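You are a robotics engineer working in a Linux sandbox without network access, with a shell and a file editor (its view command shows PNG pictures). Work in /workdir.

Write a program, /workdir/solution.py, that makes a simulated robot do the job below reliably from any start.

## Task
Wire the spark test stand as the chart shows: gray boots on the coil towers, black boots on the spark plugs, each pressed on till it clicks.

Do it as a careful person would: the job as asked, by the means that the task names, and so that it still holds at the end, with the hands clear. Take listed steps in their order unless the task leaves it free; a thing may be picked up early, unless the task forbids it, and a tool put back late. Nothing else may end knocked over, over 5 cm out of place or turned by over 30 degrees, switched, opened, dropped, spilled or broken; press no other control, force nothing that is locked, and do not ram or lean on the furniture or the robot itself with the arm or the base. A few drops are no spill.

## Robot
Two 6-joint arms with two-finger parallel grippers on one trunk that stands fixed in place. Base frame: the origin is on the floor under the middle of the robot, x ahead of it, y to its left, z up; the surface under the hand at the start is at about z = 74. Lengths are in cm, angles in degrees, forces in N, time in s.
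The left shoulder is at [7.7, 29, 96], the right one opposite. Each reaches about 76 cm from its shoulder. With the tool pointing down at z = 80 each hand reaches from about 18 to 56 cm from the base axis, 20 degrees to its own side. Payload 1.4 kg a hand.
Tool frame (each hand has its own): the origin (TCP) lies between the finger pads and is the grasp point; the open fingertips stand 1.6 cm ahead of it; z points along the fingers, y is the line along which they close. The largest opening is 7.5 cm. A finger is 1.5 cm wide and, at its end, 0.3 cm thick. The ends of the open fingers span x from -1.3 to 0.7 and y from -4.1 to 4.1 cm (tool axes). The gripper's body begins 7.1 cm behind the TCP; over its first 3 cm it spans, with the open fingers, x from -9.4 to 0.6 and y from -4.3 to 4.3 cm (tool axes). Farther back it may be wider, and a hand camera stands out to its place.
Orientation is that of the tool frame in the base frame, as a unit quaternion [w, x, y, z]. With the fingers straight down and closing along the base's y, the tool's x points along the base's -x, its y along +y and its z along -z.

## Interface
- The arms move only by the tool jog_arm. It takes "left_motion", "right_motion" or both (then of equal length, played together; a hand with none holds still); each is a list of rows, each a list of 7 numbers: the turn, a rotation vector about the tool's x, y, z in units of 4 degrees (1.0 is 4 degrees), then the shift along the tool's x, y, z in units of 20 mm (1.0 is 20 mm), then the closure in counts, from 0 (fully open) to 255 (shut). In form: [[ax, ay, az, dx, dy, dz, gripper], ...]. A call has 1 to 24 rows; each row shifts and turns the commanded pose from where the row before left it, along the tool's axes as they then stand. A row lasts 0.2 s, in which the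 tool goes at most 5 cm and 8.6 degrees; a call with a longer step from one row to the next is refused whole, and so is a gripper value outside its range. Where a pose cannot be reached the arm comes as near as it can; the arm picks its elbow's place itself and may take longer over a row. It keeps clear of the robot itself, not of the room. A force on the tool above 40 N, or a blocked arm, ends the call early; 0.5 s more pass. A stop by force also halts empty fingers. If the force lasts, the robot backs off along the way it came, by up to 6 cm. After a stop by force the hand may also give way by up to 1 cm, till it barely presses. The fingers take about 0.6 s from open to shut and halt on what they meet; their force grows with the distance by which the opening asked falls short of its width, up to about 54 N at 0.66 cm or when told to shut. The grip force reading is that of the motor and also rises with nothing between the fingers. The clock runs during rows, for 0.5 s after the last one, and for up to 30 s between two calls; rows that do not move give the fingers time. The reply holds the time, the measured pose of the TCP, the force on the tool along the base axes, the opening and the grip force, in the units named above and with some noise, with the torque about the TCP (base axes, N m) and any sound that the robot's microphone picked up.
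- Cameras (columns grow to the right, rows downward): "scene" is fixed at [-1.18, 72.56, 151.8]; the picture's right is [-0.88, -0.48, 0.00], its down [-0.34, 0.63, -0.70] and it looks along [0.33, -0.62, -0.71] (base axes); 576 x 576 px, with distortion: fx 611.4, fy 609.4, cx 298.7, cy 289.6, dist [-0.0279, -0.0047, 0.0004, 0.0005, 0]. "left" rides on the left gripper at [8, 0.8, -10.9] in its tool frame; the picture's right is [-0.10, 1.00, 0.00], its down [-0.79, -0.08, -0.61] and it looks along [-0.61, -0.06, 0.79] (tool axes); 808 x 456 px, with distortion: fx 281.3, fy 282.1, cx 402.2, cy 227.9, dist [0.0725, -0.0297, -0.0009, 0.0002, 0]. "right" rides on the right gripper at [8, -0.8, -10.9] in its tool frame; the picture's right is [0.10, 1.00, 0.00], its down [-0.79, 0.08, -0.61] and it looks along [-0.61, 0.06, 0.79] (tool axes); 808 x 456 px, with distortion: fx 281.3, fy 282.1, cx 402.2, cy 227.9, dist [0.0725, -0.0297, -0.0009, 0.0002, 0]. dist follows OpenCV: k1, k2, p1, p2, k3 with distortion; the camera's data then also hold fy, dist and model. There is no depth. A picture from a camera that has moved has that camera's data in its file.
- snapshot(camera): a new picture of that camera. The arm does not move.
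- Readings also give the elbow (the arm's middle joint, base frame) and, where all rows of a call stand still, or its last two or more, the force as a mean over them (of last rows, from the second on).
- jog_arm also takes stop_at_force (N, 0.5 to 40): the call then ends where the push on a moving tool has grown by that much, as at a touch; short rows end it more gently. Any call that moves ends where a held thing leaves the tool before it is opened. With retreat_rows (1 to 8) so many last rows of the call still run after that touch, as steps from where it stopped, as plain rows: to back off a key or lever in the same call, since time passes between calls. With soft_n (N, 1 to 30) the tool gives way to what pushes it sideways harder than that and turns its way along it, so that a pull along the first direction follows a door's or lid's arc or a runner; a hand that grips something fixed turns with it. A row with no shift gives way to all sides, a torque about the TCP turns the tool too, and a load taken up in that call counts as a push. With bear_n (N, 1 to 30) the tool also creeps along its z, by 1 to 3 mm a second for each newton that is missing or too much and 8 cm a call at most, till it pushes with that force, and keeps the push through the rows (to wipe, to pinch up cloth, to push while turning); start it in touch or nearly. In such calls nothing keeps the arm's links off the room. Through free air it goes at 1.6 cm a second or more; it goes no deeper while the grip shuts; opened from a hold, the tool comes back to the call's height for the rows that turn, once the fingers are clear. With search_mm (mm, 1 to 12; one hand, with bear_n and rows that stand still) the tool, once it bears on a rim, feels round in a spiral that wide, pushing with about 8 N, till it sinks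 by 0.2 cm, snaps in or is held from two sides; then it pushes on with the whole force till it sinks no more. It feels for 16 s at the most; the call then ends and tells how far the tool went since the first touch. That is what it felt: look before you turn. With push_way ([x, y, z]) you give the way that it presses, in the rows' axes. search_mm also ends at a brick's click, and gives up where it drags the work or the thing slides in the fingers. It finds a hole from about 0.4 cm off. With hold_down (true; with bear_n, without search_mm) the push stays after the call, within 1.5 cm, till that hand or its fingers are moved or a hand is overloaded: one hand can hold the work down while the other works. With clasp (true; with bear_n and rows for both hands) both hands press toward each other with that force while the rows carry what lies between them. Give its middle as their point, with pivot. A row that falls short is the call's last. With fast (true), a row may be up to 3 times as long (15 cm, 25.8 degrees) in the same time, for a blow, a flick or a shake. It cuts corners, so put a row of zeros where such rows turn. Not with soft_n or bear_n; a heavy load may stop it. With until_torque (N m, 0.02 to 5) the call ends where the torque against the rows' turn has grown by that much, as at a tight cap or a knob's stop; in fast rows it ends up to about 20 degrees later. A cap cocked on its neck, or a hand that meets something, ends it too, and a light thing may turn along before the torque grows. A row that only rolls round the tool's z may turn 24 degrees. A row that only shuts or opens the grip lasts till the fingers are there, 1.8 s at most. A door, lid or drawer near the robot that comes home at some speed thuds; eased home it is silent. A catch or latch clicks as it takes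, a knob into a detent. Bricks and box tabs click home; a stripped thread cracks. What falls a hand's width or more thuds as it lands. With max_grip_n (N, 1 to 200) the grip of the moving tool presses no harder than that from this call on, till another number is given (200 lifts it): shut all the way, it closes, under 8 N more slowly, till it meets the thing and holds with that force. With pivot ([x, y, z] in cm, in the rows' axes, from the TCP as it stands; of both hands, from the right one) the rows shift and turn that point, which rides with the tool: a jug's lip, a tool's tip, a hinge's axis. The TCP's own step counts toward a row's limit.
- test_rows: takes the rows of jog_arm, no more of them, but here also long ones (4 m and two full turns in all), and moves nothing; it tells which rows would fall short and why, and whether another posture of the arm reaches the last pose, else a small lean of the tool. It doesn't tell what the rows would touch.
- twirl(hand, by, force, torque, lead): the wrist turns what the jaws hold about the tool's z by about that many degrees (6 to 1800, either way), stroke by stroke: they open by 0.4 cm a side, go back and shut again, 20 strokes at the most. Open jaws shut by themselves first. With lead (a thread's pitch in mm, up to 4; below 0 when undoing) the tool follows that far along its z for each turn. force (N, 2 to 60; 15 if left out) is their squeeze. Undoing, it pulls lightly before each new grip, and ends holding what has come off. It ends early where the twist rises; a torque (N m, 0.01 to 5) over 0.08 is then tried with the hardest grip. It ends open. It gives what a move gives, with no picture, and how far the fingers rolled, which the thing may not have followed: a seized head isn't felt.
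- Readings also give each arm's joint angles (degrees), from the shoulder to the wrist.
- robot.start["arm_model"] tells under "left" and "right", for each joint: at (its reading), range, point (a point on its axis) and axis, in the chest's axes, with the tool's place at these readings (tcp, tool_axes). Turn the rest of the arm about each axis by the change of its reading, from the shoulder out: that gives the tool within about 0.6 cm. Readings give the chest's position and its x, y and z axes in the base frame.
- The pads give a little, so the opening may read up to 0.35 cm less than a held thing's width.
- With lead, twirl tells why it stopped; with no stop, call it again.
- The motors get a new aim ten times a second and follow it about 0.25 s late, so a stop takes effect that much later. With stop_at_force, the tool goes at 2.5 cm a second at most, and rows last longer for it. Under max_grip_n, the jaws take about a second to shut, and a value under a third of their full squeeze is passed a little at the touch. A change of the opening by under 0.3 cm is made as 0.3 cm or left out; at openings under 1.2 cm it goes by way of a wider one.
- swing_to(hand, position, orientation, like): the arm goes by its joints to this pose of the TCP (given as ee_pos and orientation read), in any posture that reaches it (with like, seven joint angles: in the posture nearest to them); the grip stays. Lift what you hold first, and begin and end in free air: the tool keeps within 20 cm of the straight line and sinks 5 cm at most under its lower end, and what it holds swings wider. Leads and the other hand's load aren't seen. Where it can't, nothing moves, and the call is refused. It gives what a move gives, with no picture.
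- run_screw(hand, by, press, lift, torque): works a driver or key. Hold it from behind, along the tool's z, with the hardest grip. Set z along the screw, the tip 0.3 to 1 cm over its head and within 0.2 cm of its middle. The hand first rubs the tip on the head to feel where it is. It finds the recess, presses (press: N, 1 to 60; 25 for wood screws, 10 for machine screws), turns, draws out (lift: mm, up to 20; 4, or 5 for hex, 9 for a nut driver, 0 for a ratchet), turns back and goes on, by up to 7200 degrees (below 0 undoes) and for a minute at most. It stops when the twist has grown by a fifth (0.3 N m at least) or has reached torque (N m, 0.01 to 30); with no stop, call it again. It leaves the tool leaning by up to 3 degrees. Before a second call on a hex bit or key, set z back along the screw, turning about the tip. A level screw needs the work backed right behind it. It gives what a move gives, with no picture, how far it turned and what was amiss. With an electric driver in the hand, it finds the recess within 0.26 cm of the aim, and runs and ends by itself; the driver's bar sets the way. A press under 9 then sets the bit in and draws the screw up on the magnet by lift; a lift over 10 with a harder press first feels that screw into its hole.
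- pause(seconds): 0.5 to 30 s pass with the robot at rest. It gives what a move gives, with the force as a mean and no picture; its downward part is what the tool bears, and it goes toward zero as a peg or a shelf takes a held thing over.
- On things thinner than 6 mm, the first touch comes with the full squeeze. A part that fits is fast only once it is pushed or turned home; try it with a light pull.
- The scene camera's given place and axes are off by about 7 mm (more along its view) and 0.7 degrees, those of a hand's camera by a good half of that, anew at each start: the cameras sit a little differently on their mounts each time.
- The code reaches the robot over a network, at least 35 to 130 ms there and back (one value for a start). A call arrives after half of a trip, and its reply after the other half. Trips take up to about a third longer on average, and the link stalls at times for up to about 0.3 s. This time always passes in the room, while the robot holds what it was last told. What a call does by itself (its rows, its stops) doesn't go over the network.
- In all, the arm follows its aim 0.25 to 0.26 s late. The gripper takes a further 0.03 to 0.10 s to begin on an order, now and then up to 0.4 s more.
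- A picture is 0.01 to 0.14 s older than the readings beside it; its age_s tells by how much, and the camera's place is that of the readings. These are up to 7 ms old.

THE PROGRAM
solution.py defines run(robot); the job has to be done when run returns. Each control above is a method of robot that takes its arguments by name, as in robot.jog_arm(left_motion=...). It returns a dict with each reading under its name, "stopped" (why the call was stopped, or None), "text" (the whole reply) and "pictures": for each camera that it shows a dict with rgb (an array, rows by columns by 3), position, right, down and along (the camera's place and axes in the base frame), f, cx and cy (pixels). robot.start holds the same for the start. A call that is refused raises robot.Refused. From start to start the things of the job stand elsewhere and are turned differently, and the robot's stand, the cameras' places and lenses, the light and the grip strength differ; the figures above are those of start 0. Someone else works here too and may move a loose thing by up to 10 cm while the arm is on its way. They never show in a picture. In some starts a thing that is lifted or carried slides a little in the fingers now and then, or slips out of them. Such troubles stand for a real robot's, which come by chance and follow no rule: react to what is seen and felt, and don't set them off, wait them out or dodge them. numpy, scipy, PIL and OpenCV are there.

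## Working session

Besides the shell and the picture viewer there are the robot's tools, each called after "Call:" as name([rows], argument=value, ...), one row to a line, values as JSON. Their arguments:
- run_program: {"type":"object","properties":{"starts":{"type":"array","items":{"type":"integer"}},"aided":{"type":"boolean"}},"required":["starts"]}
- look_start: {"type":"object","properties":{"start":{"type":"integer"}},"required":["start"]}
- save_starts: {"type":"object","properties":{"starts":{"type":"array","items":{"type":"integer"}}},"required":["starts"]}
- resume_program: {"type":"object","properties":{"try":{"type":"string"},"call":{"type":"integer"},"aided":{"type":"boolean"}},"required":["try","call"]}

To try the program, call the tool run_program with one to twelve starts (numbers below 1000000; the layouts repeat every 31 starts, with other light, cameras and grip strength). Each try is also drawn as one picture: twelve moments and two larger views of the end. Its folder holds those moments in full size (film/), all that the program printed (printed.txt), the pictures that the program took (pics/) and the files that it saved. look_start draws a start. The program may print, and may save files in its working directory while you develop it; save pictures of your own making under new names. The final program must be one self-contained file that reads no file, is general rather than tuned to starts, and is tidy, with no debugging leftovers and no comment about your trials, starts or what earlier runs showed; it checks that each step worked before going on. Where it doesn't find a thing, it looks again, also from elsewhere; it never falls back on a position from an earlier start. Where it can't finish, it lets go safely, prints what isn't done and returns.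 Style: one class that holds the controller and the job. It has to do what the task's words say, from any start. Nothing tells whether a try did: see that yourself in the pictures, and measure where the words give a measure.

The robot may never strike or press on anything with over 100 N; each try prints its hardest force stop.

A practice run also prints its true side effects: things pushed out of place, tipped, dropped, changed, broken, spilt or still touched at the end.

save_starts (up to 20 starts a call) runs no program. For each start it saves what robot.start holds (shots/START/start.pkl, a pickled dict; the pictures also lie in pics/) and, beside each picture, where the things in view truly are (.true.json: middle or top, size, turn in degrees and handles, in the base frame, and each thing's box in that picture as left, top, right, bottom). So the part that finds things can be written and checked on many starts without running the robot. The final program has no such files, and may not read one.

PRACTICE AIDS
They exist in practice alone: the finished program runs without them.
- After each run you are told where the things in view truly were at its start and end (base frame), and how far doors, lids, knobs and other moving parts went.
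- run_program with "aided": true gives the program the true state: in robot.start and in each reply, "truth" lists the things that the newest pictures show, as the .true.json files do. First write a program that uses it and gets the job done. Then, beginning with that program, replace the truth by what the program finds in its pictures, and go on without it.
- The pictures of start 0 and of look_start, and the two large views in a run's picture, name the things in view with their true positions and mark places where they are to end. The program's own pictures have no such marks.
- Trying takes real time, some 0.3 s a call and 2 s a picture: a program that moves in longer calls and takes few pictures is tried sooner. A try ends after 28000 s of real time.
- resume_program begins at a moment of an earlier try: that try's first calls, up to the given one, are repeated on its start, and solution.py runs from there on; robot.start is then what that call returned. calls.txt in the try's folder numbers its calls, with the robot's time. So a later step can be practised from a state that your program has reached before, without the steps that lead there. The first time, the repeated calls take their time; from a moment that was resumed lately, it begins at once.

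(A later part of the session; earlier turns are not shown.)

```bash
cd /workdir; cat src/h_space.py src/f_cables.py src/e_stand.py
```

```text
# --------------------------------------------------------------- clearance
# Obstacles are balls (x, y, z, radius) in the stand's frame.

HEIGHTS = np.array([-1.4, 0.0, 1.4, 3.3, 4.5, 5.2, 6.0, 10.2, 10.3])  # above the TCP
FRONTS = np.array([0.75, 2.0, 3.15, 4.85, 6.3, 8.1, 9.7, 9.8, 7.6])  # how far the hand reaches ahead there
THICKNESS = np.array([0.25, 0.5, 0.75, 1.55, 2.1, 2.4, 2.45, 2.45, 1.5])
CAMERA_BOX = np.array([8.85, 0.8, -12.0]) + np.array(list(itertools.product((-1.25, 1.25), repeat=3))) @ np.array(
    [[-0.79, -0.08, -0.61], [-0.1, 1.0, 0.0], [-0.61, -0.06, 0.79]])
PLATFORM = np.array([[-20.0, -42.0, 81.0], [16.0, 42.0, 86.0]])


def row_of_balls(start, end, radius):
    count = int(np.linalg.norm(np.subtract(end, start)) / 0.8) + 2
    return np.c_[np.linspace(start, end, count), np.full(count, radius)]


def stand_balls():
    rows = [((x, -15.4, z), (x, 15.4, z), 0.35) for x, z in ((2.77, 5.25), (2.77, 2.5), (6.37, 5.25))]
    rows += [((x, -16.5, z), (x, 16.5, z), 0.5) for x in (10.95, 11.95) for z in (9.3, 11.3)]
    rows += [((0.0, -19.2, 0.3), (0.0, 19.2, 0.3), 0.3)]
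    for side in (1, -1):
        rows += [((0, side * y, 0.3), (12.6, side * y, 0.3), 0.3) for y in (17.5, 19.2)]
        rows += [((2.77, side * 15.4, z), (6.37, side * 15.4, z), 0.35) for z in (2.5, 5.25)]
        rows += [((11.45, side * 15, 1), (11.45, side * 15, 8.8), 1.15)]
        rows += [((x, side * 18.1, 0.4), (x, side * 18.1, 0.5), 0.75) for x in (1.1, 11.3)]
    for y in COLUMNS:
        rows += [((0.55, y, TOWER_Z), (2, y, TOWER_Z), 0.62), ((6.2, y, PLUG_Z), (6.3, y, PLUG_Z), 0.3),
                 ((6.9, y, PLUG_Z), (8, y, PLUG_Z), 0.47), ((8.7, y, PLUG_Z), (10, y, PLUG_Z), 0.7)]
    return np.vstack([row_of_balls(*row) for row in rows])


def chart_balls(pose):
    face = on_chart(*np.meshgrid(np.linspace(-19.5, 19.5, 14), np.arange(1.5, 30, 3))) + [1.5, 0, -1]
    centres = apply(pose, np.vstack([face, list(itertools.product((5, 8, 11, 14), (-19.5, 19.5), [0]))]))
    return np.c_[centres, np.full(len(centres), 2.0)]


def boot_balls(boot, cable=3.0):
    """Balls that fill a boot and a piece of its cable."""
    stations = np.r_[np.arange(-cable, 0, 0.7), np.linspace(0.3, length_of(boot.kind) - 0.7, 6)]
    return np.c_[along(boot, stations), np.interp(stations, *PROFILE[boot.kind].T, left=CABLE)]


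def cable_balls(view, boot):
    """Balls for the cables that the view shows on the table around a boot."""
    spots = at_height(view, np.argwhere(view.red & ~view.hidden)[:, ::-1], CABLE)
    spots = np.unique(np.rint(3 * spots[np.linalg.norm(spots - along(boot, 2.5), axis=1) < 4]), axis=0) / 3
    return np.c_[spots[:, :2], np.tile([0.5, 0.12], (len(spots), 1))]


def ball_clearance(poses, gap, balls, shutting=False):
    """For each tool pose, about how far the hand stays from the nearest ball, as it is or while it shuts."""
    if len(poses) > 400:
        return np.concatenate([ball_clearance(part, gap, balls, shutting) for part in np.array_split(poses, 4)])
    middle = poses[:, :3, 3].mean(axis=0)
    balls = balls[np.linalg.norm(balls[:, :3] - middle, axis=1) < 19 + np.abs(poses[:, :3, 3] - middle).max()]
    if not len(balls):
        return np.full(len(poses), 9.0)
    local = ((balls[None, :, :3] - poses[:, None, :3, 3]) @ poses[:, :3, :3]).astype(np.float32)
    back, aside, height = local[..., 0], np.abs(local[..., 1]), -local[..., 2]
    outer = np.maximum(gap / 2 + np.interp(height, HEIGHTS, THICKNESS), 4.3 * (height > 6.7) * (height < 10.3))
    hand = np.maximum.reduce([0.72 * (-back - np.interp(height, HEIGHTS, FRONTS)), back - FINGER_BACK, aside - outer,
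                              HEIGHTS[0] - height, np.minimum(gap / 2 - aside, 6.7 - height) - 9 * shutting])
    camera = np.maximum.reduce([np.abs(back - 5.3) - 5.3, aside - 2.2, np.abs(height - 12) - 2])
    return (np.minimum(hand, camera) - balls[:, 3]).min(axis=1)


def hand_corners(poses, hand, gap):
    """The hand's outermost corners at each tool pose, the camera's first."""
    corners = np.vstack([CAMERA_BOX * [1, HANDS[hand], 1], finger_corners(gap, 1).reshape(-1, 3),
                         finger_corners(gap, -1).reshape(-1, 3),
                         list(itertools.product((-9.8, 0.7), (-4.3, 4.3), (-7.1, -10.1))), [(4, 0, -10), (2, 0, -14)],
                         list(itertools.product((-8.5, 0), (-4, 4), (-19, -26)))])
    return corners @ np.swapaxes(poses[:, :3, :3], 1, 2) + poses[:, None, :3, 3]


def body_clearance(corners):
    """For each set of the hand's corners in the base frame, its distance from the robot's platform and shoulders."""
    platform = np.maximum(PLATFORM[0] - corners, corners - PLATFORM[1]).max(axis=2)
    camera = corners[:, :8].mean(axis=1)
    shoulder = np.linalg.norm(np.c_[camera[:, 0], abs(camera[:, 1]), camera[:, 2]] - BASE, axis=1)
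    return np.minimum.reduce([platform[:, :8].min(axis=1), platform[:, 8:].min(axis=1) - 0.6, shoulder - 8.5])


def off_body(hand, joints, gap):
    """Joint angles for the tool moved ahead or up as little as it takes to stay off the robot's body."""
    shifts = np.multiply.outer(np.arange(0, 7, 0.25), [X, Z, unit(X + Z)]).reshape(-1, 3)
    poses = frame(origin=shifts) @ chain(hand, joints)[0]
    first = (body_clearance(hand_corners(poses, hand, gap)) > 0.7).argmax()
    return joints_for(hand, poses[first])[0] if first else joints


def shortfall(values, wanted):
    return np.maximum(1 - values / wanted, 0) ** 2


# ------------------------------------------------------------------- grips

OPENING = {"gray": 3.2, "black": 2.9, "cable": 2.1}
SQUEEZED = {"gray": (1.0, 1.5), "black": (1.35, 2.0)}  # the openings that a loose boot gives under the full grip
STATION = {"gray": 2.7, "black": 3.3}  # where the pads best hold a boot
SEATED = {"gray": 1.75, "black": 2.2}  # how deep a post goes into a boot that has clicked
LEANS = np.radians([0, 7, -7, 14, -14, 22, -22, 32, -32])
ROLLS = frame(about(0, LEANS))
SIDESTEPS = np.array([0, 0.25, -0.25, 0.5, -0.5])


def grip_choices(kind, either_way):
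    """Tool poses in a boot's frame, and how much each is disliked."""
    yaw, pitch, shift, depth = np.array(list(itertools.product(
        (0, 180)[:1 + either_way], (-10, -4, 1, 5, 9, 13, 17, 22, 27, 32, 38, 45),
        (-0.6, -0.3, 0, 0.3 if kind == "gray" else -0.9), (0.7, 1.0)))).T
    axes = attitude(yaw, pitch)
    pads = np.stack([np.full_like(depth, -0.2), 0 * depth, depth], axis=1)
    origins = (STATION[kind] + shift)[:, None] * X - (axes @ pads[:, :, None])[..., 0]
    return frame(axes, origins), yaw / 400 + 0.1 * ((pitch - 17) / 20) ** 2 + 0.4 * shift ** 2 + 1.2 * (depth - 0.7) ** 2


def pinch_choices(lead):
    """Tool poses that pinch a lead's cable near its bend, the points pinched, and how much each is disliked."""
    node, yaw, swing, pitch, lean = np.array(list(itertools.product(
        range(9, 42, 2), (0, 180), (0, 22, -22), (0, 12, 24, 36, 48), (0, 5, -5, 10, -10)))).T
    ways = unit(lead.points[node + 2] - lead.points[node - 2])
    axes = attitude(np.degrees(np.arctan2(ways[:, 1], ways[:, 0])) + yaw + swing, pitch, lean)
    straight = np.linalg.norm(lead.points[node + 3] - lead.points[node - 3], axis=1) / (6 * STEP)
    dislike = (((node - 25) / 18) ** 2 + 3 * (1 - straight) + 2 * ways[:, 2] ** 4
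               + (swing / 30) ** 2 + (pitch / 70) ** 2 + (lean / 30) ** 2)
    return frame(axes, lead.points[node] - 0.3 * axes[..., 2]), node, dislike


def off_table(poses, gap, height):
    """Tool poses, each raised as far as it takes to keep the fingertips at a height."""
    tips = np.vstack([finger_corners(gap, side)[0] for side in (1, -1)])
    lowest = (poses[..., 2, :3] @ tips.T).min(axis=-1) + poses[..., 2, 3]
    return frame(origin=np.multiply.outer(np.maximum(height - lowest, 0), Z)) @ poses


def boot_pose(middle, heading):
    """The pose of a level boot, from where its middle is."""
    return frame(about(2, heading), middle) @ frame(origin=-2.1 * X)


def heading_of(boot):
    return np.arctan2(boot.pose[1, 0], boot.pose[0, 0])


def side_of(post):
    return 1 if tip_of(post)[1] > 0 else -1


def hand_at(y):
    return "left" if y > 0 else "right"


def kind_of(post):
    return "gray" if post in TOWERS else "black"


def tip_of(post):
    if post in TOWERS:
        return np.array([0, COLUMNS[TOWERS.index(post)], TOWER_Z])
    return np.array([PLUG_X, COLUMNS[PLUGS.index(post)], PLUG_Z])


def boot_on(post, depth, spread=(3, 2, 0.3, 0.1, 0.15)):
    return boot_at(kind_of(post), tip_of(post) + (depth - length_of(kind_of(post))) * X, X, spread)


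def levelled(boot):
    """A boot's pose, rolled so that its y is level."""
    return frame(np.column_stack([boot.pose[:3, 0], *across(boot.pose[:3, 0])]), boot.pose[:3, 3])


def lifted(poses, lean_axes, height):
    return frame(poses[..., :3, :3], poses[..., :3, 3] + height * lean_axes[..., :3, 2])


def gripped(boot):
    """A boot in the tool's frame, as the fingers centre it between them."""
    return boot_at(boot.kind, boot.pose[:3, 3] * [1, 0, 1], unit(boot.pose[:3, 0] * [1, 0, 1]), np.ones(5))


# ------------------------------------------------------------------ cables

STEP, NODES = 0.8, 41
LYING = np.interp(np.arange(NODES), [0, 12, 28, 40], [0.95, 0.35, 0.35, 0.95])  # heights along a lead that lies flat
GIRTH = np.r_[1.0, 1, 1, 0.9, 0.7, [CABLE] * NODES, 0.7, 0.9, 1, 1, 1]  # radii along a lead, from mouth to mouth


def triangulated(boot, views):
    """A boot from one view, placed along its line of sight by the others."""
    sight = np.r_[0, 0, 0, unit(boot.eye - along(boot, 0.0)) @ boot.pose[:3, :3]]
    found, merits = copy(boot), [boot.merit]
    found.covariance = boot.covariance + 0.8 * np.outer(sight, sight)
    for view in views:
        hidden = flagged(view.hidden, project(view, along(found, np.array([-1.5, 0, 2])))).any()
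        if np.linalg.norm(view.pose[:3, 3] - boot.eye) > 4 and not hidden:
            again = fit_boot(view, loosened(found, 2, 0.15))
            merits.append(again.merit)
            if again.merit > 0.6:
                found = again
    found.merit = np.mean(sorted(merits)[-2:])
    return found


def off_cable(view, points):
    """From 0 for points on the middle of a cable in the picture to 1 for points clear of all red; NaN if unseen."""
    if not hasattr(view, "inset"):
        inside, outside = (cv2.distanceTransform(np.uint8(mask), cv2.DIST_L2, 5) for mask in (view.red, ~view.red))
        view.inset = cv2.GaussianBlur(inside - outside, (0, 0), 0.8)
    pixels, depth = project(view, points), (points - view.pose[:3, 3]) @ view.pose[:3, 2]
    miss = np.clip((CABLE - sample(view.inset, pixels) * depth / view.focal[0]) / 0.6, 0, 1)
    return np.where(flagged(view.hidden, pixels), np.nan, miss ** 1.5)


def trace(views, boot, others):
    """Points along a boot's cable and their misfit, by a beam search for a gently bent way to another boot."""
    random = np.random.default_rng(0)
    ends = np.array([along(other, 0.0) for other in others if other.kind != boot.kind] + [99 * Z])
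    paths = along(boot, 0.0) + random.normal(0, [0.1, 0.1, 0.25], (60, 1, 3))
    ways, costs = np.tile(-boot.pose[:3, 0], (60, 1)), np.zeros(60)
    for node in range(1, NODES):
        parent = np.repeat(np.arange(len(costs)), 5000 // len(costs))
        supple = 0.16 + 0.24 * np.exp(-((node - NODES / 2) / 5) ** 4)
        swerve = random.normal(0, [1.3, 1.3, 0.8], (len(parent), 3)) * random.uniform(0.1, 1.3, (len(parent), 1))
        way = unit(ways[parent] + supple * swerve)
        points = paths[parent, -1] + STEP * way
        misses = np.array([off_cable(view, points) for view in views])
        short = np.linalg.norm(points[:, None] - ends, axis=2).min(axis=1) - (NODES - node) * STEP
        cost = (costs[parent] + 0.12 * ((way - ways[parent]) ** 2 @ [1, 1, 2.5]) / supple ** 2
                + 2 * (np.nansum(misses, axis=0) + 0.3) / (np.isfinite(misses).sum(axis=0) + 0.5)
                + 0.03 * np.abs(points[:, 2] - LYING[node]) + 0.1 * np.clip(short, 0, 3) ** 2)
        order = np.argsort(cost)[:2500]
        cells = np.rint(np.c_[points * 2, way * 2.5])[order] @ 601.0 ** np.arange(6)[::-1]
        keep = order[np.sort(np.unique(cells, return_index=True)[1])[:250]]
        paths, ways, costs = np.concatenate([paths[parent[keep]], points[keep, None]], axis=1), way[keep], cost[keep]
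    return paths[0], costs[0]


def apart(first, second):
    """Distances, as seen from above, between two sets of points."""
    return np.linalg.norm(first[:, None, :2] - second[None, :, :2], axis=2)


def traced_leads(views, boots):
    """The leads that these boots belong to: each with its boots by kind, and points from mouth to mouth."""
    found, leads = [(*trace(views, boot, boots), boot) for boot in boots], []
    for cable, misfit, boot in sorted(found, key=lambda entry: entry[1] - 15 * entry[2].merit):
        overlaps = [(apart(cable, lead.points).min(axis=1) < 0.7).mean() + 0.35 * (lead.boots.get(boot.kind) is boot)
                    for lead in leads]
        if misfit > 45 or max(overlaps, default=0) > 0.6:
            continue
        misses = [np.linalg.norm(along(other, 0.0) - cable[-1]) + 9 * (other.kind == boot.kind) for other in boots]
        ends = [boots[np.argmin(misses)]] * int(min(misses) < 3)
        stations = STEP * np.arange(1, 6)
        beyond = along(ends[0], stations) if ends else cable[-1] + np.outer(stations, unit(cable[-1] - cable[-4]) * [1, 1, 0])
        points = np.vstack([along(boot, stations[::-1]), cable, beyond])
        glow = [np.where(off_cable(view, points) < 0.3,
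                         np.log(sample(cv2.dilate(view.tint, np.ones((3, 3))), project(view, points)) + 9), np.nan)
                for view in views]
        leads.append(SimpleNamespace(boots={end.kind: end for end in ends + [boot]}, points=points, glow=np.array(glow)))
    return leads


def beneath(lead, other):
    """From 0 to 1: how clearly a lead passes under another somewhere. It is lower there, and in the other's shadow."""
    distance, lower = apart(lead.points, other.points), other.points[:, 2] - lead.points[:, 2:]
    darker, signs = other.glow[:, None] - lead.glow[:, :, None], [0.0]
    for i, j in np.argwhere((distance == minimum_filter(distance, 7)) & (distance < 0.75) & (abs(lower) < 3.5)):
        near = (distance < 1.7) & np.outer(*(abs(np.arange(len(GIRTH)) - node) < 3 for node in (i, j)))
        signs.append(lower[i, j] / 1.5 + 20 * np.nansum(darker[:, near]) / (np.isfinite(darker[:, near]).sum() + 5))
    return np.tanh(max(signs)) * (lead is not other)


def lie_of(lead):
    """A level frame between a lead's boots; its x points away from the bend."""
    middle = lead.points[[2, -3]].mean(axis=0)
    way = middle - lead.points[20:31].mean(axis=0)
    return boot_pose([*middle[:2], 1.0], np.arctan2(way[1], way[0]))


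def wing_of(lead):
    """To which side of its gray boot's heading a lead bends: 1 to the left, -1 to the right."""
    pose = lead.boots["gray"].pose
    order = 1 if np.linalg.norm(lead.points[5] - pose[:3, 3]) < np.linalg.norm(lead.points[-6] - pose[:3, 3]) else -1
    ways = np.diff(lead.points[::order][13:-13], axis=0)
    return 1 if np.cross(ways[:-1], ways[1:])[:, 2].sum() < 0 else -1


# ------------------------------------------------------------------- stand
# Stand frame: origin on the table under the middle of the tower tips, x along the towers and plugs.

TOWERS, PLUGS = "ABCDEFGH", "12345678"
COLUMNS = 14.0 - 4.0 * np.arange(8)
TOWER_Z, PLUG_Z, PLUG_X = 3.76, 10.35, 5.9
CHART_TILT = np.radians(30)


def stand_model():
    model = SimpleNamespace(boxes=[], cones=[])
    add_box(model, (-0.3, 12.9), (-19.5, 19.5), (0, 0.6), 0.2)
    add_box(model, (2.42, 6.72), (-15.75, 15.75), (0.6, 5.6), 0.15)
    add_box(model, (10.45, 12.45), (-17, 17), (8.8, 11.78), 0.45)
    add_box(model, (10.45, 12.45), (-16, 16), (11.78, 11.79), 0.85, False)
    add_box(model, (10.64, 10.9), (-14.1, 14.1), (6.3, 8.8), 0.2)
    add_box(model, (10.63, 10.64), (-8, 8), (6.32, 8.38), 0.45)
    for side in (1, -1):
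        add_box(model, (10.66, 12.2), sorted((14.07 * side, 15.95 * side)), (0.6, 8.8), 0.15)
        for x in (1.1, 11.3):
            add_turned(model, (x, 18.1 * side, 0), Z, [(0.6, 0.8), (1.2, 0.7)], 0.4, False)
    for y in COLUMNS:
        add_turned(model, (0, y, TOWER_Z), X, [(-0.01, 0.24), (0, 0.24)], 0.5)
        add_turned(model, (0, y, TOWER_Z), X, [(0, 0.4), (0.3, 0.62)], 0.15, False)
        add_turned(model, (0, y, TOWER_Z), X, [(0.3, 0.62), (2.42, 0.62)], 0.15)
        add_turned(model, (0, y, PLUG_Z), X, [(PLUG_X, 0.3), (6.48, 0.3)], 0.7, False)
        add_turned(model, (0, y, PLUG_Z), X, [(6.48, 0.47), (8.15, 0.47), (8.15, 0.6), (9.6, 0.6)], 0.9)
        add_turned(model, (0, y, PLUG_Z), X, [(9.6, 0.8), (10.45, 0.8)], 0.6, False)
    return model


def correlation(view, level, blocked, pixels, shades):
    """For each row of pixels, how well the picture's shades there go with the expected ones."""
    used = ~flagged(blocked, pixels)
    seen, known = (used * (values - (used * values).sum(1, keepdims=True) / (used.sum(1, keepdims=True) + 1e-9))
                   for values in (sample(level, pixels), np.log(shades)))
    return (seen * known).sum(1) / np.sqrt((seen ** 2).sum(1) * (known ** 2).sum(1) + 1e-9), used.mean(1)


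def find_stand(view, model, blocked):
    """The stand's pose on the table that matches the picture's shades best, and their correlation."""
    eye, level = view.pose[:3, 3], cv2.GaussianBlur(np.log(view.light + 15), (0, 0), 1.5)
    aims = np.array([(x, y, 0) for x in np.arange(-3, 15, 2.0) for y in np.linspace(-23, 23, 17)]
                    + [(x, y, 11.6) for x in (11.3, 12.2) for y in np.linspace(-15, 15, 16)])

    def search(middle, spans, counts):
        local_eye = about(2, -middle[2]) @ (eye - [middle[0], middle[1], TABLE])
        rays = unit(aims - local_eye)
        reach, shades = cast(model, local_eye, rays)
        points = local_eye + rays * np.minimum(reach, -local_eye[2] / rays[:, 2])[:, None]
        trials = middle + np.array(list(itertools.product(*(np.linspace(-s, s, n) for s, n in zip(spans, counts)))))
        placed = points @ about(2, -trials[:, 2]) + np.c_[trials[:, :2], np.full(len(trials), TABLE)][:, None]
        score, share = correlation(view, level, blocked, project(view, placed), shades)
        score *= np.minimum(share / 0.6, 1)
        return score.max(), tuple(trials[score.argmax()])

    _, best = max(search(np.array([39.0, y, 0.0]), (15, 12, 0.3), (25, 21, 7)) for y in (-25, 0, 25))
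    match, best = search(np.array(best), (2.5, 2.5, 0.1), (11, 11, 9))
    return frame(about(2, best[2]), [best[0], best[1], TABLE]), match


def home_in(view, model, blocked, covariance):
    """Bring a view that may be far off near to the stand by its shades; returns their correlation."""
    eye, random = view.pose[:3, 3], np.random.default_rng(0)
    aims = random.uniform([-3, -23, 0], [15, 23, 0], (700, 3))
    aims[:250] = random.uniform([6, -18, 10], [13, 18, 11.6], (250, 3))
    aims = aims[~flagged(blocked, project(view, aims))]
    if len(aims) < 60:
        return 0.0
    rays = unit(aims - eye)
    reach, shades = cast(model, eye, rays)
    reach = np.minimum(reach, -eye[2] / np.minimum(rays[:, 2], -1e-3))
    near = reach < np.linalg.norm(aims - eye, axis=1) + 22
    local, shades = apply(inverse(view.pose), eye + rays * reach[:, None])[near], shades[near]
    level = cv2.GaussianBlur(np.log(view.light + 15), (0, 0), 2)
    stiffness, mean, spread = np.linalg.inv(covariance), np.zeros(6), covariance
    for count in (900, 400, 300, 300):
        steps = random.multivariate_normal(mean, spread, count)
        steps[0] = mean
        moved = (local - steps[:, None, 3:]) @ Rotation.from_rotvec(steps[:, :3]).as_matrix()
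        score, share = correlation(view, level, blocked, to_pixels(view, moved), shades)
        merit = score * np.minimum(share / 0.7, 1) - 0.003 * ((steps @ stiffness) * steps).sum(1)
        best = np.argsort(-merit)[:24]
        mean, spread = steps[best[:8]].mean(axis=0), 1.3 * np.cov(steps[best].T) + 0.005 * covariance
    view.pose = view.pose @ nudge(steps[best[0]])
    return float(score[best[0]])


def on_chart(aside, up):
    """Points of the chart's face in its frame, whose origin is at the middle of its foot."""
    return np.stack(np.broadcast_arrays(up * np.sin(CHART_TILT), aside, up * np.cos(CHART_TILT)), axis=-1).reshape(-1, 3)


def find_chart(views):
    """The chart's pose behind the stand, by its two rows of squares, and how well they match."""
    aside, up = np.meshgrid(np.arange(-20.6, 20.7, 1.212), (3, 7.3, 9.3, 11.5, 15.8, 17.7, 19.7))
    in_square = (np.abs(aside % 4.85 - 2.425) < 1.7) & (np.abs(aside) < 19)
    shades = np.select([in_square & (abs(up - 8.3) < 2), in_square & (up > 17)], [0.5, 0.3], 0.8).ravel()
    levels, best = [cv2.GaussianBlur(np.log(view.light + 15), (0, 0), 2) for view in views], np.array([30.0, 0, 0])
    for spans, counts in (((5, 12, 0.2), (11, 31, 11)), ((1.5, 5.6, 0.04), (9, 37, 7))):
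        trials = best + np.array(list(itertools.product(*(np.linspace(-s, s, n) for s, n in zip(spans, counts)))))
        placed = on_chart(aside, up) @ about(2, -trials[:, 2]) + trials[:, None] * [1, 1, 0]
        scores, shares = np.stack([correlation(view, level, view.hidden, project(view, placed), shades)
                                   for view, level in zip(views, levels)], axis=1)
        match = (scores * shares).sum(axis=0) / np.maximum(shares.sum(axis=0), 0.5)
        best = trials[match.argmax()]
    return frame(about(2, best[2]), best * [1, 1, 0]), match.max()
```

```bash
cd /workdir; cat dev/t63.py; cat dev/off.py; cat dev/sub.py; cat dev/smoke.py | head -60
```

```text
exec(open('/workdir/dev/off.py').read())
W=lambda *a:None
run,s,n,post=int(sys.argv[1]),int(sys.argv[2]),int(sys.argv[3]),sys.argv[4]
d,L=state(run,s,n); hand=d.hand; print(d.errors[12:], np.degrees(joint_errors(d.errors,hand)))
balls=d.obstacles(post); fixed=d.fixed[np.linalg.norm(d.fixed[:,1:3]-tip_of(post)[1:],axis=1)>.01]
def body(T):
    based=stand_pose(d.errors)@T; q,room=joints_for(hand,based,joint_errors(d.errors,hand)); read=chain(hand,q)[0]
    return [body_clearance(hand_corners(frame(A[:3,:3],read[:3,3])[None],hand,1.9))[0] for A in (based,read)]+[room]
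for lean in (0,-7):
  for depth in (.7,1.):
    print('lean',lean,'depth',depth)
    for pitch in (1,5,9,13,17,22,27,32):
        row=[]
        for shift in (-.9,-.6,-.3,0,.3):
            ax=attitude(0,pitch); g=frame(ax,(2.7+shift)*X-ax@[-.2,0,depth]); r=frame(about(0,np.radians(lean*HANDS[hand])))
            on=boot_on(post,1.75).pose@r@g; off=boot_on(post,-1.3).pose@r@g
            b=body(off); row.append(f"{b[0]:5.2f}/{b[1]:5.2f} h{ball_clearance(on[None],1.92,fixed)[0]:5.2f} n{ball_clearance(on[None],3.2,balls)[0]:5.2f}")
        print(f'{pitch:3d}',' | '.join(row))
# offline harness: ideal arm
import pickle,sys,os,time
os.makedirs('/tmp/mock',exist_ok=True); os.chdir('/tmp/mock'); open('log.txt','w')
exec(open('/workdir/solution.py').read())
def W(*a): print(*a)
class R:
    class Refused(Exception): pass
    def __init__(s):
        s.start=pickle.load(open('/workdir/shots/0/start.pkl','rb')); s.r=dict(s.start); s.n=0; s.truth=None
    def jog_arm(s,**k):
        for h in HANDS:
            if h+'_motion' in k:
                T=frame(Rotation.from_quat(np.roll(s.r[h+'_orientation'],-1)).as_matrix(),s.r[h+'_ee_pos'])
                for row in k[h+'_motion']:
                    assert np.linalg.norm(row[:3])*4<8.6 and np.linalg.norm(row[3:6])*2<5,row
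                    T=T@nudge(np.array(row[:6])*np.repeat([np.radians(4),2],3))
                s.r=dict(s.r); s.r[h+'_orientation']=np.roll(Rotation.from_matrix(T[:3,:3]).as_quat(),1); s.r[h+'_ee_pos']=T[:3,3]; s.r[h+'_finger_gap']=max(7.5*(1-row[6]/255),1.8); s.r['stopped']=None; s.r['text']='t:'
        return s.r
def loadv(run,s,n):
    d=pickle.load(open(f'/workdir/runs/{int(run):03d}_start{s}/v{n:03d}.pkl','rb')); p=dict(d['pic']); p['rgb']=cv2.imdecode(p['rgb'],1)
    v=view_of(p); v.rgb=p['rgb']; v.pose=d['mount']; v.hidden=grown(hand_mask(v,d['gap']),1); v.pose=d['pose']; return v,d
def state(run,s,n):
    "state at the leads file of look n"
    L=pickle.load(open(f'/workdir/runs/{run:03d}_start{s}/leads{n:03d}.pkl','rb')); V=[loadv(run,s,k) for k in L['shots']]; e=V[-1][1]
    d=Dev(R()); d.errors=e['errors']; d.hand=e['hand']; d.depths=e['depths']; d.loose=L['loose']; d.offset={h:joint_errors(d.errors,h).copy() for h in HANDS}
    d.chart=chart_balls(find_chart([v for v,_ in V])[0]); return d,[l for l in [L['best']]+L['lying'] if l]
def sub(p,pairs):
    s=open(p).read()
    for a,b in pairs:
        if isinstance(a,tuple):
            i=s.index(a[0]); j=s.index(a[1],i); s=s[:i]+b+s[j:]
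        else:
            assert s.count(a)==1,(a,s.count(a)); s=s.replace(a,b)
    open(p,'w').write(s)
exec(open('/workdir/dev/off.py').read())
import builtins
run_,s_,n_=map(int,sys.argv[1:4])
d,L=state(run_,s_,n_); S=pickle.load(open(f'/workdir/runs/{run_:03d}_start{s_}/leads{n_:03d}.pkl','rb')); V=[loadv(run_,s_,k)[0] for k in S['shots']]
LOG=[]
def W(*a):
    t=' '.join(map(str,a))
    if '#' in t or '==' in t: print(t[:170])
d.t0=0; d.reply['t']=0; loose=list(d.loose)
def survey(spots):
    for p,h,k in spots: d.travel(d.viewpoint(p,h,k))
    d.loose=list(loose); d.views=V; return V
d.survey=survey; d.look=lambda *a,**k: V[0]; d.flush=lambda:None; d.pending={}
def fit_boot(v,b):
    if v is V[0] and FAKE: b=copy(b); b.merit=1; FITS.append((0,b,b)); return b
    return _fit(v,b)
FAKE=True; shade_fits=lambda *a:True; fit_held=lambda v,b,g:b
_j=R.jog_arm
def jog(s,**k):
    r=_j(s,**k); r['left_gripper_force']=r['right_gripper_force']=50
    if getattr(d,'thin',0): r[d.hand+'_finger_gap']=min(r[d.hand+'_finger_gap'],.6) if d.counts[d.hand]==255 else r[d.hand+'_finger_gap']
    elif d.counts[d.hand]==255 and getattr(d,'kind','')=='gray': r[d.hand+'_finger_gap']=1.25
    if d.quiet: r['text']='t: snap' if d.mouth(d.quiet)[0]>1.7 else 't:'
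    return r
R.jog_arm=jog; R.swing_to=lambda s,**k:s.r
_p=Dev.pinch
def pinch(s,l,p):
    global off_cable
    o=off_cable; off_cable=lambda v,p:np.zeros(p.shape[:-1]); s.thin=1
    try: _p(s,l,p)
    finally: off_cable=o; s.thin=0
Dev.pinch=pinch
_g=Dev.grip
def grip(s,b,*a): s.kind=b.kind; return _g(s,b,*a)
Dev.grip=grip
d.errors[12]=float(sys.argv[4])
post='D' if d.hand=='left' else 'E'
t=time.time(); d.move(post,post); print(time.time()-t)
d.loose=[]; 
def fb(lead): return boot_at('black',np.array([-5.0,8.6*side_of(post),.86]),X,np.ones(5))
d.find_black=fb; d.move(post,'3' if post=='D' else '4'); d.move(post,'6' if post=='D' else '5'); print(d.places,d.depths)
d.forget('6' if post=='D' else '5'); d.take_off(post)
d.tow(L[-1],d.plan_pinch(L[-1]),0); d.tow(L[-1],d.plan_pinch(L[-1]),1); d.pick_up(L[0].boots['gray'],None,-.35); d.lay_down(1,1.3); d.let_go(); d.inspect(); d.park(); print(d.undone())
```

```bash
cd /workdir; grep -n "== op\|#\|!!" runs/034_start487/log.txt | cut -c1-200 | sed -n 1,120p
```

```text
9:== op 0 D->D c10 t21 real 23
23:    # LEAD look 8 g[-8.4  13.59  0.84] yaw-105 up3 m1.03 wing 1 ends 2 others 3
61:      !! call 51 None ['heard: snap']
67:== op 1 D->3 c55 t100 real 210
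73:    # BLACK look 16 b[-3.29 11.28  0.94] yaw28 up-0 m1.04
114:== op 2 E->E c94 t147 real 313
128:    # LEAD look 27 g[ 20.11 -21.03   0.9 ] yaw94 up3 m1.04 wing -1 ends 2 others 3
169:      !! call 138 None ['heard: snap']
175:== op 3 E->4 c143 t231 real 475
181:    # BLACK look 35 b[ -3.19 -12.01   0.96] yaw-28 up-1 m1.04
218:      !! call 181 None ['heard: snap']
224:== op 4 F->F c186 t289 real 564
238:    # LEAD look 45 g[  1.01 -26.88   1.02] yaw111 up1 m0.92 wing -1 ends 2 others 2
240:    # PINCHPLAN cost 0.67 [ 10.25 -37.47   1.66] y-69 l0 p-0
242:    # PINCH look 46
263:    # LEAD look 50 g[  3.02 -30.8    1.59] yaw107 up6 m1.03 wing -1 ends 2 others 2
265:    # PINCHPLAN cost 0.62 [  6.24 -43.74   1.66] y-85 l0 p-0
267:    # PINCH look 51
288:    # LEAD look 55 g[ -8.62 -17.44   1.08] yaw122 up-0 m0.99 wing -1 ends 2 others 2
290:    # PINCHPLAN cost 0.65 [ -1.63 -28.77   1.66] y-62 l0 p-0
303:    # LAY (-1, -0.0)
321:    # LEAD look 62 g[ -6.72 -25.95   1.  ] yaw91 up0 m1.02 wing -1 ends 2 others 2
360:      !! call 297 None ['heard: snap']
366:== op 5 F->5 c302 t499 real 897
372:    # BLACK look 70 b[ -3.09 -15.2    1.02] yaw-24 up-1 m1.04
412:== op 6 G->G c341 t546 real 966
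424:    # LEAD look 80 g[  4.14 -34.41   1.21] yaw78 up3 m0.95 wing -1 ends 2 others 1
464:      !! call 384 None ['heard: snap']
470:== op 7 G->6 c388 t608 real 1054
476:    # BLACK look 88 b[ -3.44 -20.     0.9 ] yaw-30 up-1 m1.04
516:== op 8 H->H c429 t656 real 1133
550:    # LEAD look 107 g[ 0.25 26.77  1.01] yaw-73 up-1 m1.04 wing 1 ends 2 others 2
551:    # PINCHPLAN cost 0.60 [-4.07 40.85  1.66] y83 l0 p-0
564:    # LAY (-1, -1.3)
567:      !! call 471 None ["left hand out of reach, approached as far as the arm can: row 9 (row 9: the arm would meet the robot's body; short by 2.8 cm and 0.0 degrees)"]
569:    # NOTE c471 look 110 the arm was stopped on its way
570:      !! call 472 None ["left hand out of reach, approached as far as the arm can: row 1 (row 1: the arm would meet the robot's body; short by 2.2 cm and 0.0 degrees)"]
571:      !! call 473 None ['heard: thud']
572:      !! call 474 None ["left hand out of reach, approached as far as the arm can: row 2 (row 2: the arm would meet the robot's body; short by 1.1 cm and 0.0 degrees)"]
574:      !! call 475 None ["left hand out of reach, approached as far as the arm can: row 1 (row 1: the arm would meet the robot's body; short by 0.9 cm and 0.0 degrees)"]
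576:== op 9 H->H c475 t751 real 1280
577:      !! call 476 None ['left hand out of reach, approached as far as the arm can: row 6 (row 6: the arm would meet the other arm; short by 0.7 cm and 0.0 degrees)']
578:    # NOTE c476 look 110 the arm was stopped on its way
579:      !! call 477 None ['left hand out of reach, approached as far as the arm can: row 1 (row 1: the arm would meet the other arm; short by 1.2 cm and 0.0 degrees)']
581:      !! call 478 None ['left hand out of reach, approached as far as the arm can: row 2 (row 2: the arm would meet the other arm; short by 1.0 cm and 0.0 degrees)']
583:== op 10 H->H c478 t754 real 1284
584:      !! call 479 None ['left hand out of reach, approached as far as the arm can: row 1 (row 1: the arm would meet the other arm; short by 3.1 cm and 0.0 degrees)']
585:    # NOTE c479 look 110 the arm was stopped on its way
586:      !! call 480 None ['left hand out of reach, approached as far as the arm can: row 1 (row 1: the arm would meet the other arm; short by 1.3 cm and 0.0 degrees)']
588:      !! call 481 None ['left hand out of reach, approached as far as the arm can: row 1 (row 1: the arm would meet the other arm; short by 0.9 cm and 0.0 degrees)']
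590:== op 11 H->H c481 t757 real 1287
591:      !! call 482 None ['left hand out of reach, approached as far as the arm can: row 1 (row 1: the arm would meet the other arm; short by 2.8 cm and 0.0 degrees)']
592:    # NOTE c482 look 110 the arm was stopped on its way
593:      !! call 483 None ['left hand out of reach, approached as far as the arm can: row 1 (row 1: the arm would meet the other arm; short by 1.2 cm and 0.0 degrees)']
595:      !! call 484 None ['left hand out of reach, approached as far as the arm can: row 1 (row 1: the arm would meet the other arm; short by 1.0 cm and 0.0 degrees)']
597:== op 12 H->H c484 t759 real 1289
598:      !! call 485 None ['left hand out of reach, approached as far as the arm can: row 1 (row 1: the arm would meet the other arm; short by 3.0 cm and 0.0 degrees)']
599:    # NOTE c485 look 110 the arm was stopped on its way
600:      !! call 486 None ['left hand out of reach, approached as far as the arm can: row 1 (row 1: the arm would meet the other arm; short by 1.2 cm and 0.0 degrees)']
602:      !! call 487 None ['left hand out of reach, approached as far as the arm can: row 2 (row 2: the arm would meet the other arm; short by 0.5 cm and 0.0 degrees)']
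604:== op 13 H->H c487 t762 real 1291
605:      !! swing 490
618:    # LEAD look 114 g[ -4.47 -24.09   1.03] yaw35 up4 m1.00 wing -1 ends 2 others 1
658:      !! call 533 None ['heard: snap']
664:== op 14 G->8 c538 t841 real 1443
706:      !! call 574 None ['heard: snap']
712:== op 15 F->7 c579 t883 real 1515
753:      !! call 613 None ['heard: snap']
759:== op 16 D->6 c618 t922 real 1610
802:      !! call 657 None ['heard: snap']
808:== op 17 H->5 c662 t966 real 1715
814:    # BLACK look 137 b[ -3.62 -24.58   0.9 ] yaw-35 up1 m1.04
852:      !! call 700 None ['heard: snap']
858:== op 18 C->C c705 t1022 real 1879
871:    # LEAD look 147 g[14.2  18.98  0.49] yaw-85 up2 m1.04 wing 1 ends 2 others 1
873:    # PINCHPLAN cost 0.64 [12.96 33.7   1.66] y66 l0 p-0
875:    # PINCH look 148
895:    # LEAD look 152 g[ 8.02 29.05  0.58] yaw-92 up1 m1.02 wing 1 ends 2 others 1
936:      !! call 772 None ['heard: snap']
942:== op 19 C->3 c777 t1134 real 2122
948:    # BLACK look 160 b[-3.06 13.8   0.8 ] yaw19 up0 m1.04
958:    # DRAW b[-3.06 13.8   0.8 ] yaw19 up0 m1.04 (-2.5, 0, 0) left 0.0 [-7.59 12.26  1.72] y19 l0 p-4
959:    # PINCH look 161
972:    # BLACK look 163 b[-4.1  15.76  0.82] yaw34 up-1 m1.04
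1010:== op 20 B->B c830 t1206 real 2283
1021:    # LEAD look 173 g[28.56 32.73  0.22] yaw-55 up8 m1.04 wing -1 ends 2 others 0
1022:    # PINCHPLAN cost 0.63 [19.98 44.76  1.66] y-34 l0 p-0
1035:    # LAY (1, 1.3)
1051:    # LEAD look 180 g[16.56 29.31  0.59] yaw-104 up2 m1.01 wing 1 ends 2 others 0
1091:      !! call 901 None ['heard: snap']
1097:== op 21 B->2 c906 t1318 real 2556
1103:    # BLACK look 188 b[-3.46 20.03  0.83] yaw30 up-1 m1.04
1140:      !! call 943 None ['heard: snap']
1146:== op 22 A->A c948 t1371 real 2687
1177:    # NOTE c978 look 207 no loose lead was found
1180:== op 23 A->A c981 t1444 real 2808
1213:    # LEAD look 220 g[ 15.86 -30.15   1.02] yaw115 up-0 m0.93 wing 1 ends 2 others 0
1215:    # PINCHPLAN cost 0.66 [ 21.9  -41.87   1.77] y-68 l5 p0
1225:    # NOTE c1023 look 223 the boot isn't where it was seen
```

```bash
cd /workdir; sed -n 516,552p runs/034_start487/log.txt | cut -c1-330; cat dev/two.py; cd dev; python two.py f 3 34:487:95,96,97,98,99,100,101,102,103
```

```text
== op 8 H->H c429 t656 real 1133
    travel c430 t661 r [ -5.13 -26.08  15.96] y90 l0 p-0 err [0.01 0.05 0.09] q [  5. -16. 136.  57.  87. -86.]
    look 95 c431 r share 0.78 at [ -5.03 -25.94  16.03] y90 l0 p0 corr [ 0.09  0.1  -0.01] [ 0.1  -0.04  0.19] gap 2.96 cpu 1.6
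    travel c432 t664 r [ 14.87 -26.08  15.96] y90 l0 p-0 err [-0.08  0.05  0.02] q [  2.  27.  88.  62.  87. -89.]
    look 96 c433 r share 0.90 at [ 14.74 -25.79  15.86] y91 l-0 p0 corr [-0.05  0.24 -0.13] [ 0.17 -0.2   0.4 ] gap 2.96 cpu 1.6
    travel c434 t667 r [ 12.87 -40.08  15.96] y90 l0 p-0 err [-0.16  0.06 -0.05] q [ -19.   27.   89.   62.   87. -110.]
    look 97 c435 r share -1.00 at [ 12.71 -40.02  15.91] y90 l0 p0 corr [0. 0. 0.] [0. 0. 0.] gap 2.96 cpu 2.7
    travel c436 t670 r [ -5.37 -39.75  15.96] y75 l0 p-0 err [-0.05  0.06 -0.05] q [ -32.   -6.  128.   55.   87. -108.]
    look 98 c437 r share -1.00 at [ -5.42 -39.69  15.91] y75 l1 p0 corr [0. 0. 0.] [0. 0. 0.] gap 2.96 cpu 1.9
    loose g[ 16.   -30.02   0.88] yaw118 up2 m0.92
    travel c439 t678 r [-9.08 -4.87 15.96] y-0 l0 p-0 err [-0.14  0.02  0.11] q [ 43.   2. 121.  55.  87.  42.]
    look 99 c440 r share 0.94 at [-9.18 -4.95 16.06] y0 l0 p-0 corr [ 0.04 -0.11 -0.01] [-0.16 -0.11 -0.15] gap 2.96 cpu 1.7
    travel c441 t687 r [ -7.91 -24.45  15.71] y60 l15 p-0 err [-0.04  0.    0.02] q [  1.  -4. 129.  65.  79. -61.]
    look 100 c442 r share 0.92 at [ -7.8  -24.44  15.82] y60 l15 p0 corr [0.15 0.01 0.09] [ 0.02 -0.38  0.11] gap 2.96 cpu 1.6
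    travel c443 t690 r [ -9.55 -48.23  15.96] y55 l0 p-0 err [-0.14  0.07 -0.1 ] q [ -52.    3.  120.   55.   87. -108.]
    look 101 c444 r share -1.00 at [ -9.69 -48.16  15.86] y55 l0 p0 corr [0. 0. 0.] [0. 0. 0.] gap 2.96 cpu 1.5
    travel c445 t693 r [  8.57 -50.63  15.96] y70 l0 p-0 err [ 0.12  0.07 -0.08] q [ -34.   32.   81.   64.   87. -106.]
    look 102 c446 r share -1.00 at [  8.68 -50.56  15.88] y70 l-0 p-0 corr [0. 0. 0.] [0. 0. 0.] gap 2.96 cpu 2.1
    travel c447 t696 r [ 22.87 -36.49  15.53] y55 l0 p10 err [ 0.12  0.01 -0.11] q [-14.  55.  42.  77.  78. -71.]
    look 103 c448 r share 0.75 at [ 22.76 -36.19  15.27] y55 l-0 p10 corr [-0.23  0.3  -0.15] [ 0.15 -0.12  0.1 ] gap 2.96 cpu 1.7
    loose g[ 15.97 -29.82   0.97] yaw115 up-1 m0.83; g[-10.98   2.83   0.98] yaw92 up-1 m0.70; b[ 17.91 -29.18   1.02] yaw87 up3 m0.39; g[ 8.76 -2.96  0.91] yaw-65 up-0 m-0.23
    travel c449 t703 r [-11.24 -44.68  26.33] y-59 l-3 p1 err [-0.11 -0.07 -0.07] q [-58.   4.  95.  78.  90.  -0.]
    travel c451 t710 l [-4.69 25.28 14.71] y-90 l0 p-0 err [ 0.01 -0.02  0.12] q [ 36.   2. 124.  56.  91. -57.]
    look 104 c452 l share 0.87 at [-4.57 25.12 14.88] y-90 l-0 p0 corr [ 0.11 -0.13  0.05] [-0.35 -0.03  0.14] gap 2.92 cpu 2.0
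    travel c453 t713 l [15.31 25.28 14.71] y-90 l0 p-0 err [ 0.06 -0.08  0.03] q [ 21.  40.  71.  71.  91. -72.]
    look 105 c454 l share 1.00 at [15.38 24.97 14.66] y-90 l0 p0 corr [ 0.01 -0.23 -0.08] [-0.15 -0.15 -0.08] gap 2.92 cpu 1.6
    travel c455 t716 l [13.31 39.28 14.71] y-90 l0 p-0 err [ 0.07 -0.11  0.02] q [  3.  29.  89.  64.  91. -90.]
    look 106 c456 l share -1.00 at [13.37 39.16 14.73] y-90 l-0 p-0 corr [0. 0. 0.] [0. 0. 0.] gap 2.92 cpu 1.4
    travel c457 t721 l [-4.69 39.28 14.71] y-90 l0 p-0 err [ 0.15 -0.1   0.06] q [  5.  -9. 134.  56.  91. -89.]
    look 107 c458 l share -1.00 at [-4.54 39.17 14.77] y-90 l0 p0 corr [0. 0. 0.] [0. 0. 0.] gap 2.92 cpu 2.2
    loose b[18.64 19.02  0.1 ] yaw-85 up-2 m1.04; b[ 4.39 27.76  0.6 ] yaw-74 up-2 m1.04; g[ 0.25 26.77  1.01] yaw-73 up-1 m1.04; b[26.46 30.82  0.08] yaw-47 up3 m1.04; g[28.49 32.79  0.29] yaw-55 up8 m1.04; g[14.34 19.03  0.57] yaw-85 up1 m1.04
    plan g[14.34 19.03  0.57] yaw-85 up1 m1.04 -> left cost 3.91 grip [1.68 0.22 0.9 ] y0 l-14 p13 cpu 0.1
    plan g[ 0.25 26.77  1.01] yaw-73 up-1 m1.04 -> left cost 0.00 grip [1.68 0.   0.93] y-0 l0 p13 cpu 0.1
    plan g[28.49 32.79  0.29] yaw-55 up8 m1.04 -> left cost 0.19 grip [1.68 0.   0.93] y-0 l0 p13 cpu 0.1
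    # LEAD look 107 g[ 0.25 26.77  1.01] yaw-73 up-1 m1.04 wing 1 ends 2 others 2
    # PINCHPLAN cost 0.60 [-4.07 40.85  1.66] y83 l0 p-0
    plan g[ 0.25 26.77  1.01] yaw-73 up-1 m1.04 -> left cost 0.04 grip [2.44 0.   0.68] y-0 l0 p5 cpu 0.1
# two.py mode cols run:start:n ...
from vv import *
mode=sys.argv[1]; ims=[]; lab=[]
for a in sys.argv[3:]:
    run,s,ns=a.split(':')
    for n in ids(ns):
        v,d=loadv(run,s,n); sc={'z':2.2,'f':1,'m':1.3,'s':.66}[mode]; im=bgr(v,sc,.7)
        if mode in 'fm':
            try: dots(im,project(v,clear_edges(v,stand_model(),v.hidden|v.red)[0]),sc,(0,255,255),0)
            except Exception: pass
        for b in d['loose']: draw_boot(im,v,b,sc)
        for pose,b0,b in d['fits'][-1:]:
            v.pose=pose; draw_boot(im,v,b,sc,False)
        if d['held'] is not None:
            v.pose=d['mount']; h=d['held']; dots(im,np.vstack([rim_pixels(v,h,0,CABLE),rim_pixels(v,h,*PROFILE[h.kind][-1])]),sc,(0,255,0),1)
        if mode=='z': im=im[int(70*sc):int(270*sc),int(335*sc):int(470*sc)]
        if mode=='m': im=im[0:int(300*sc),int(230*sc):int(575*sc)]
        ims.append(im); lab.append(f'{s}:{n}')
show(ims,int(sys.argv[2]),1,lab)
```

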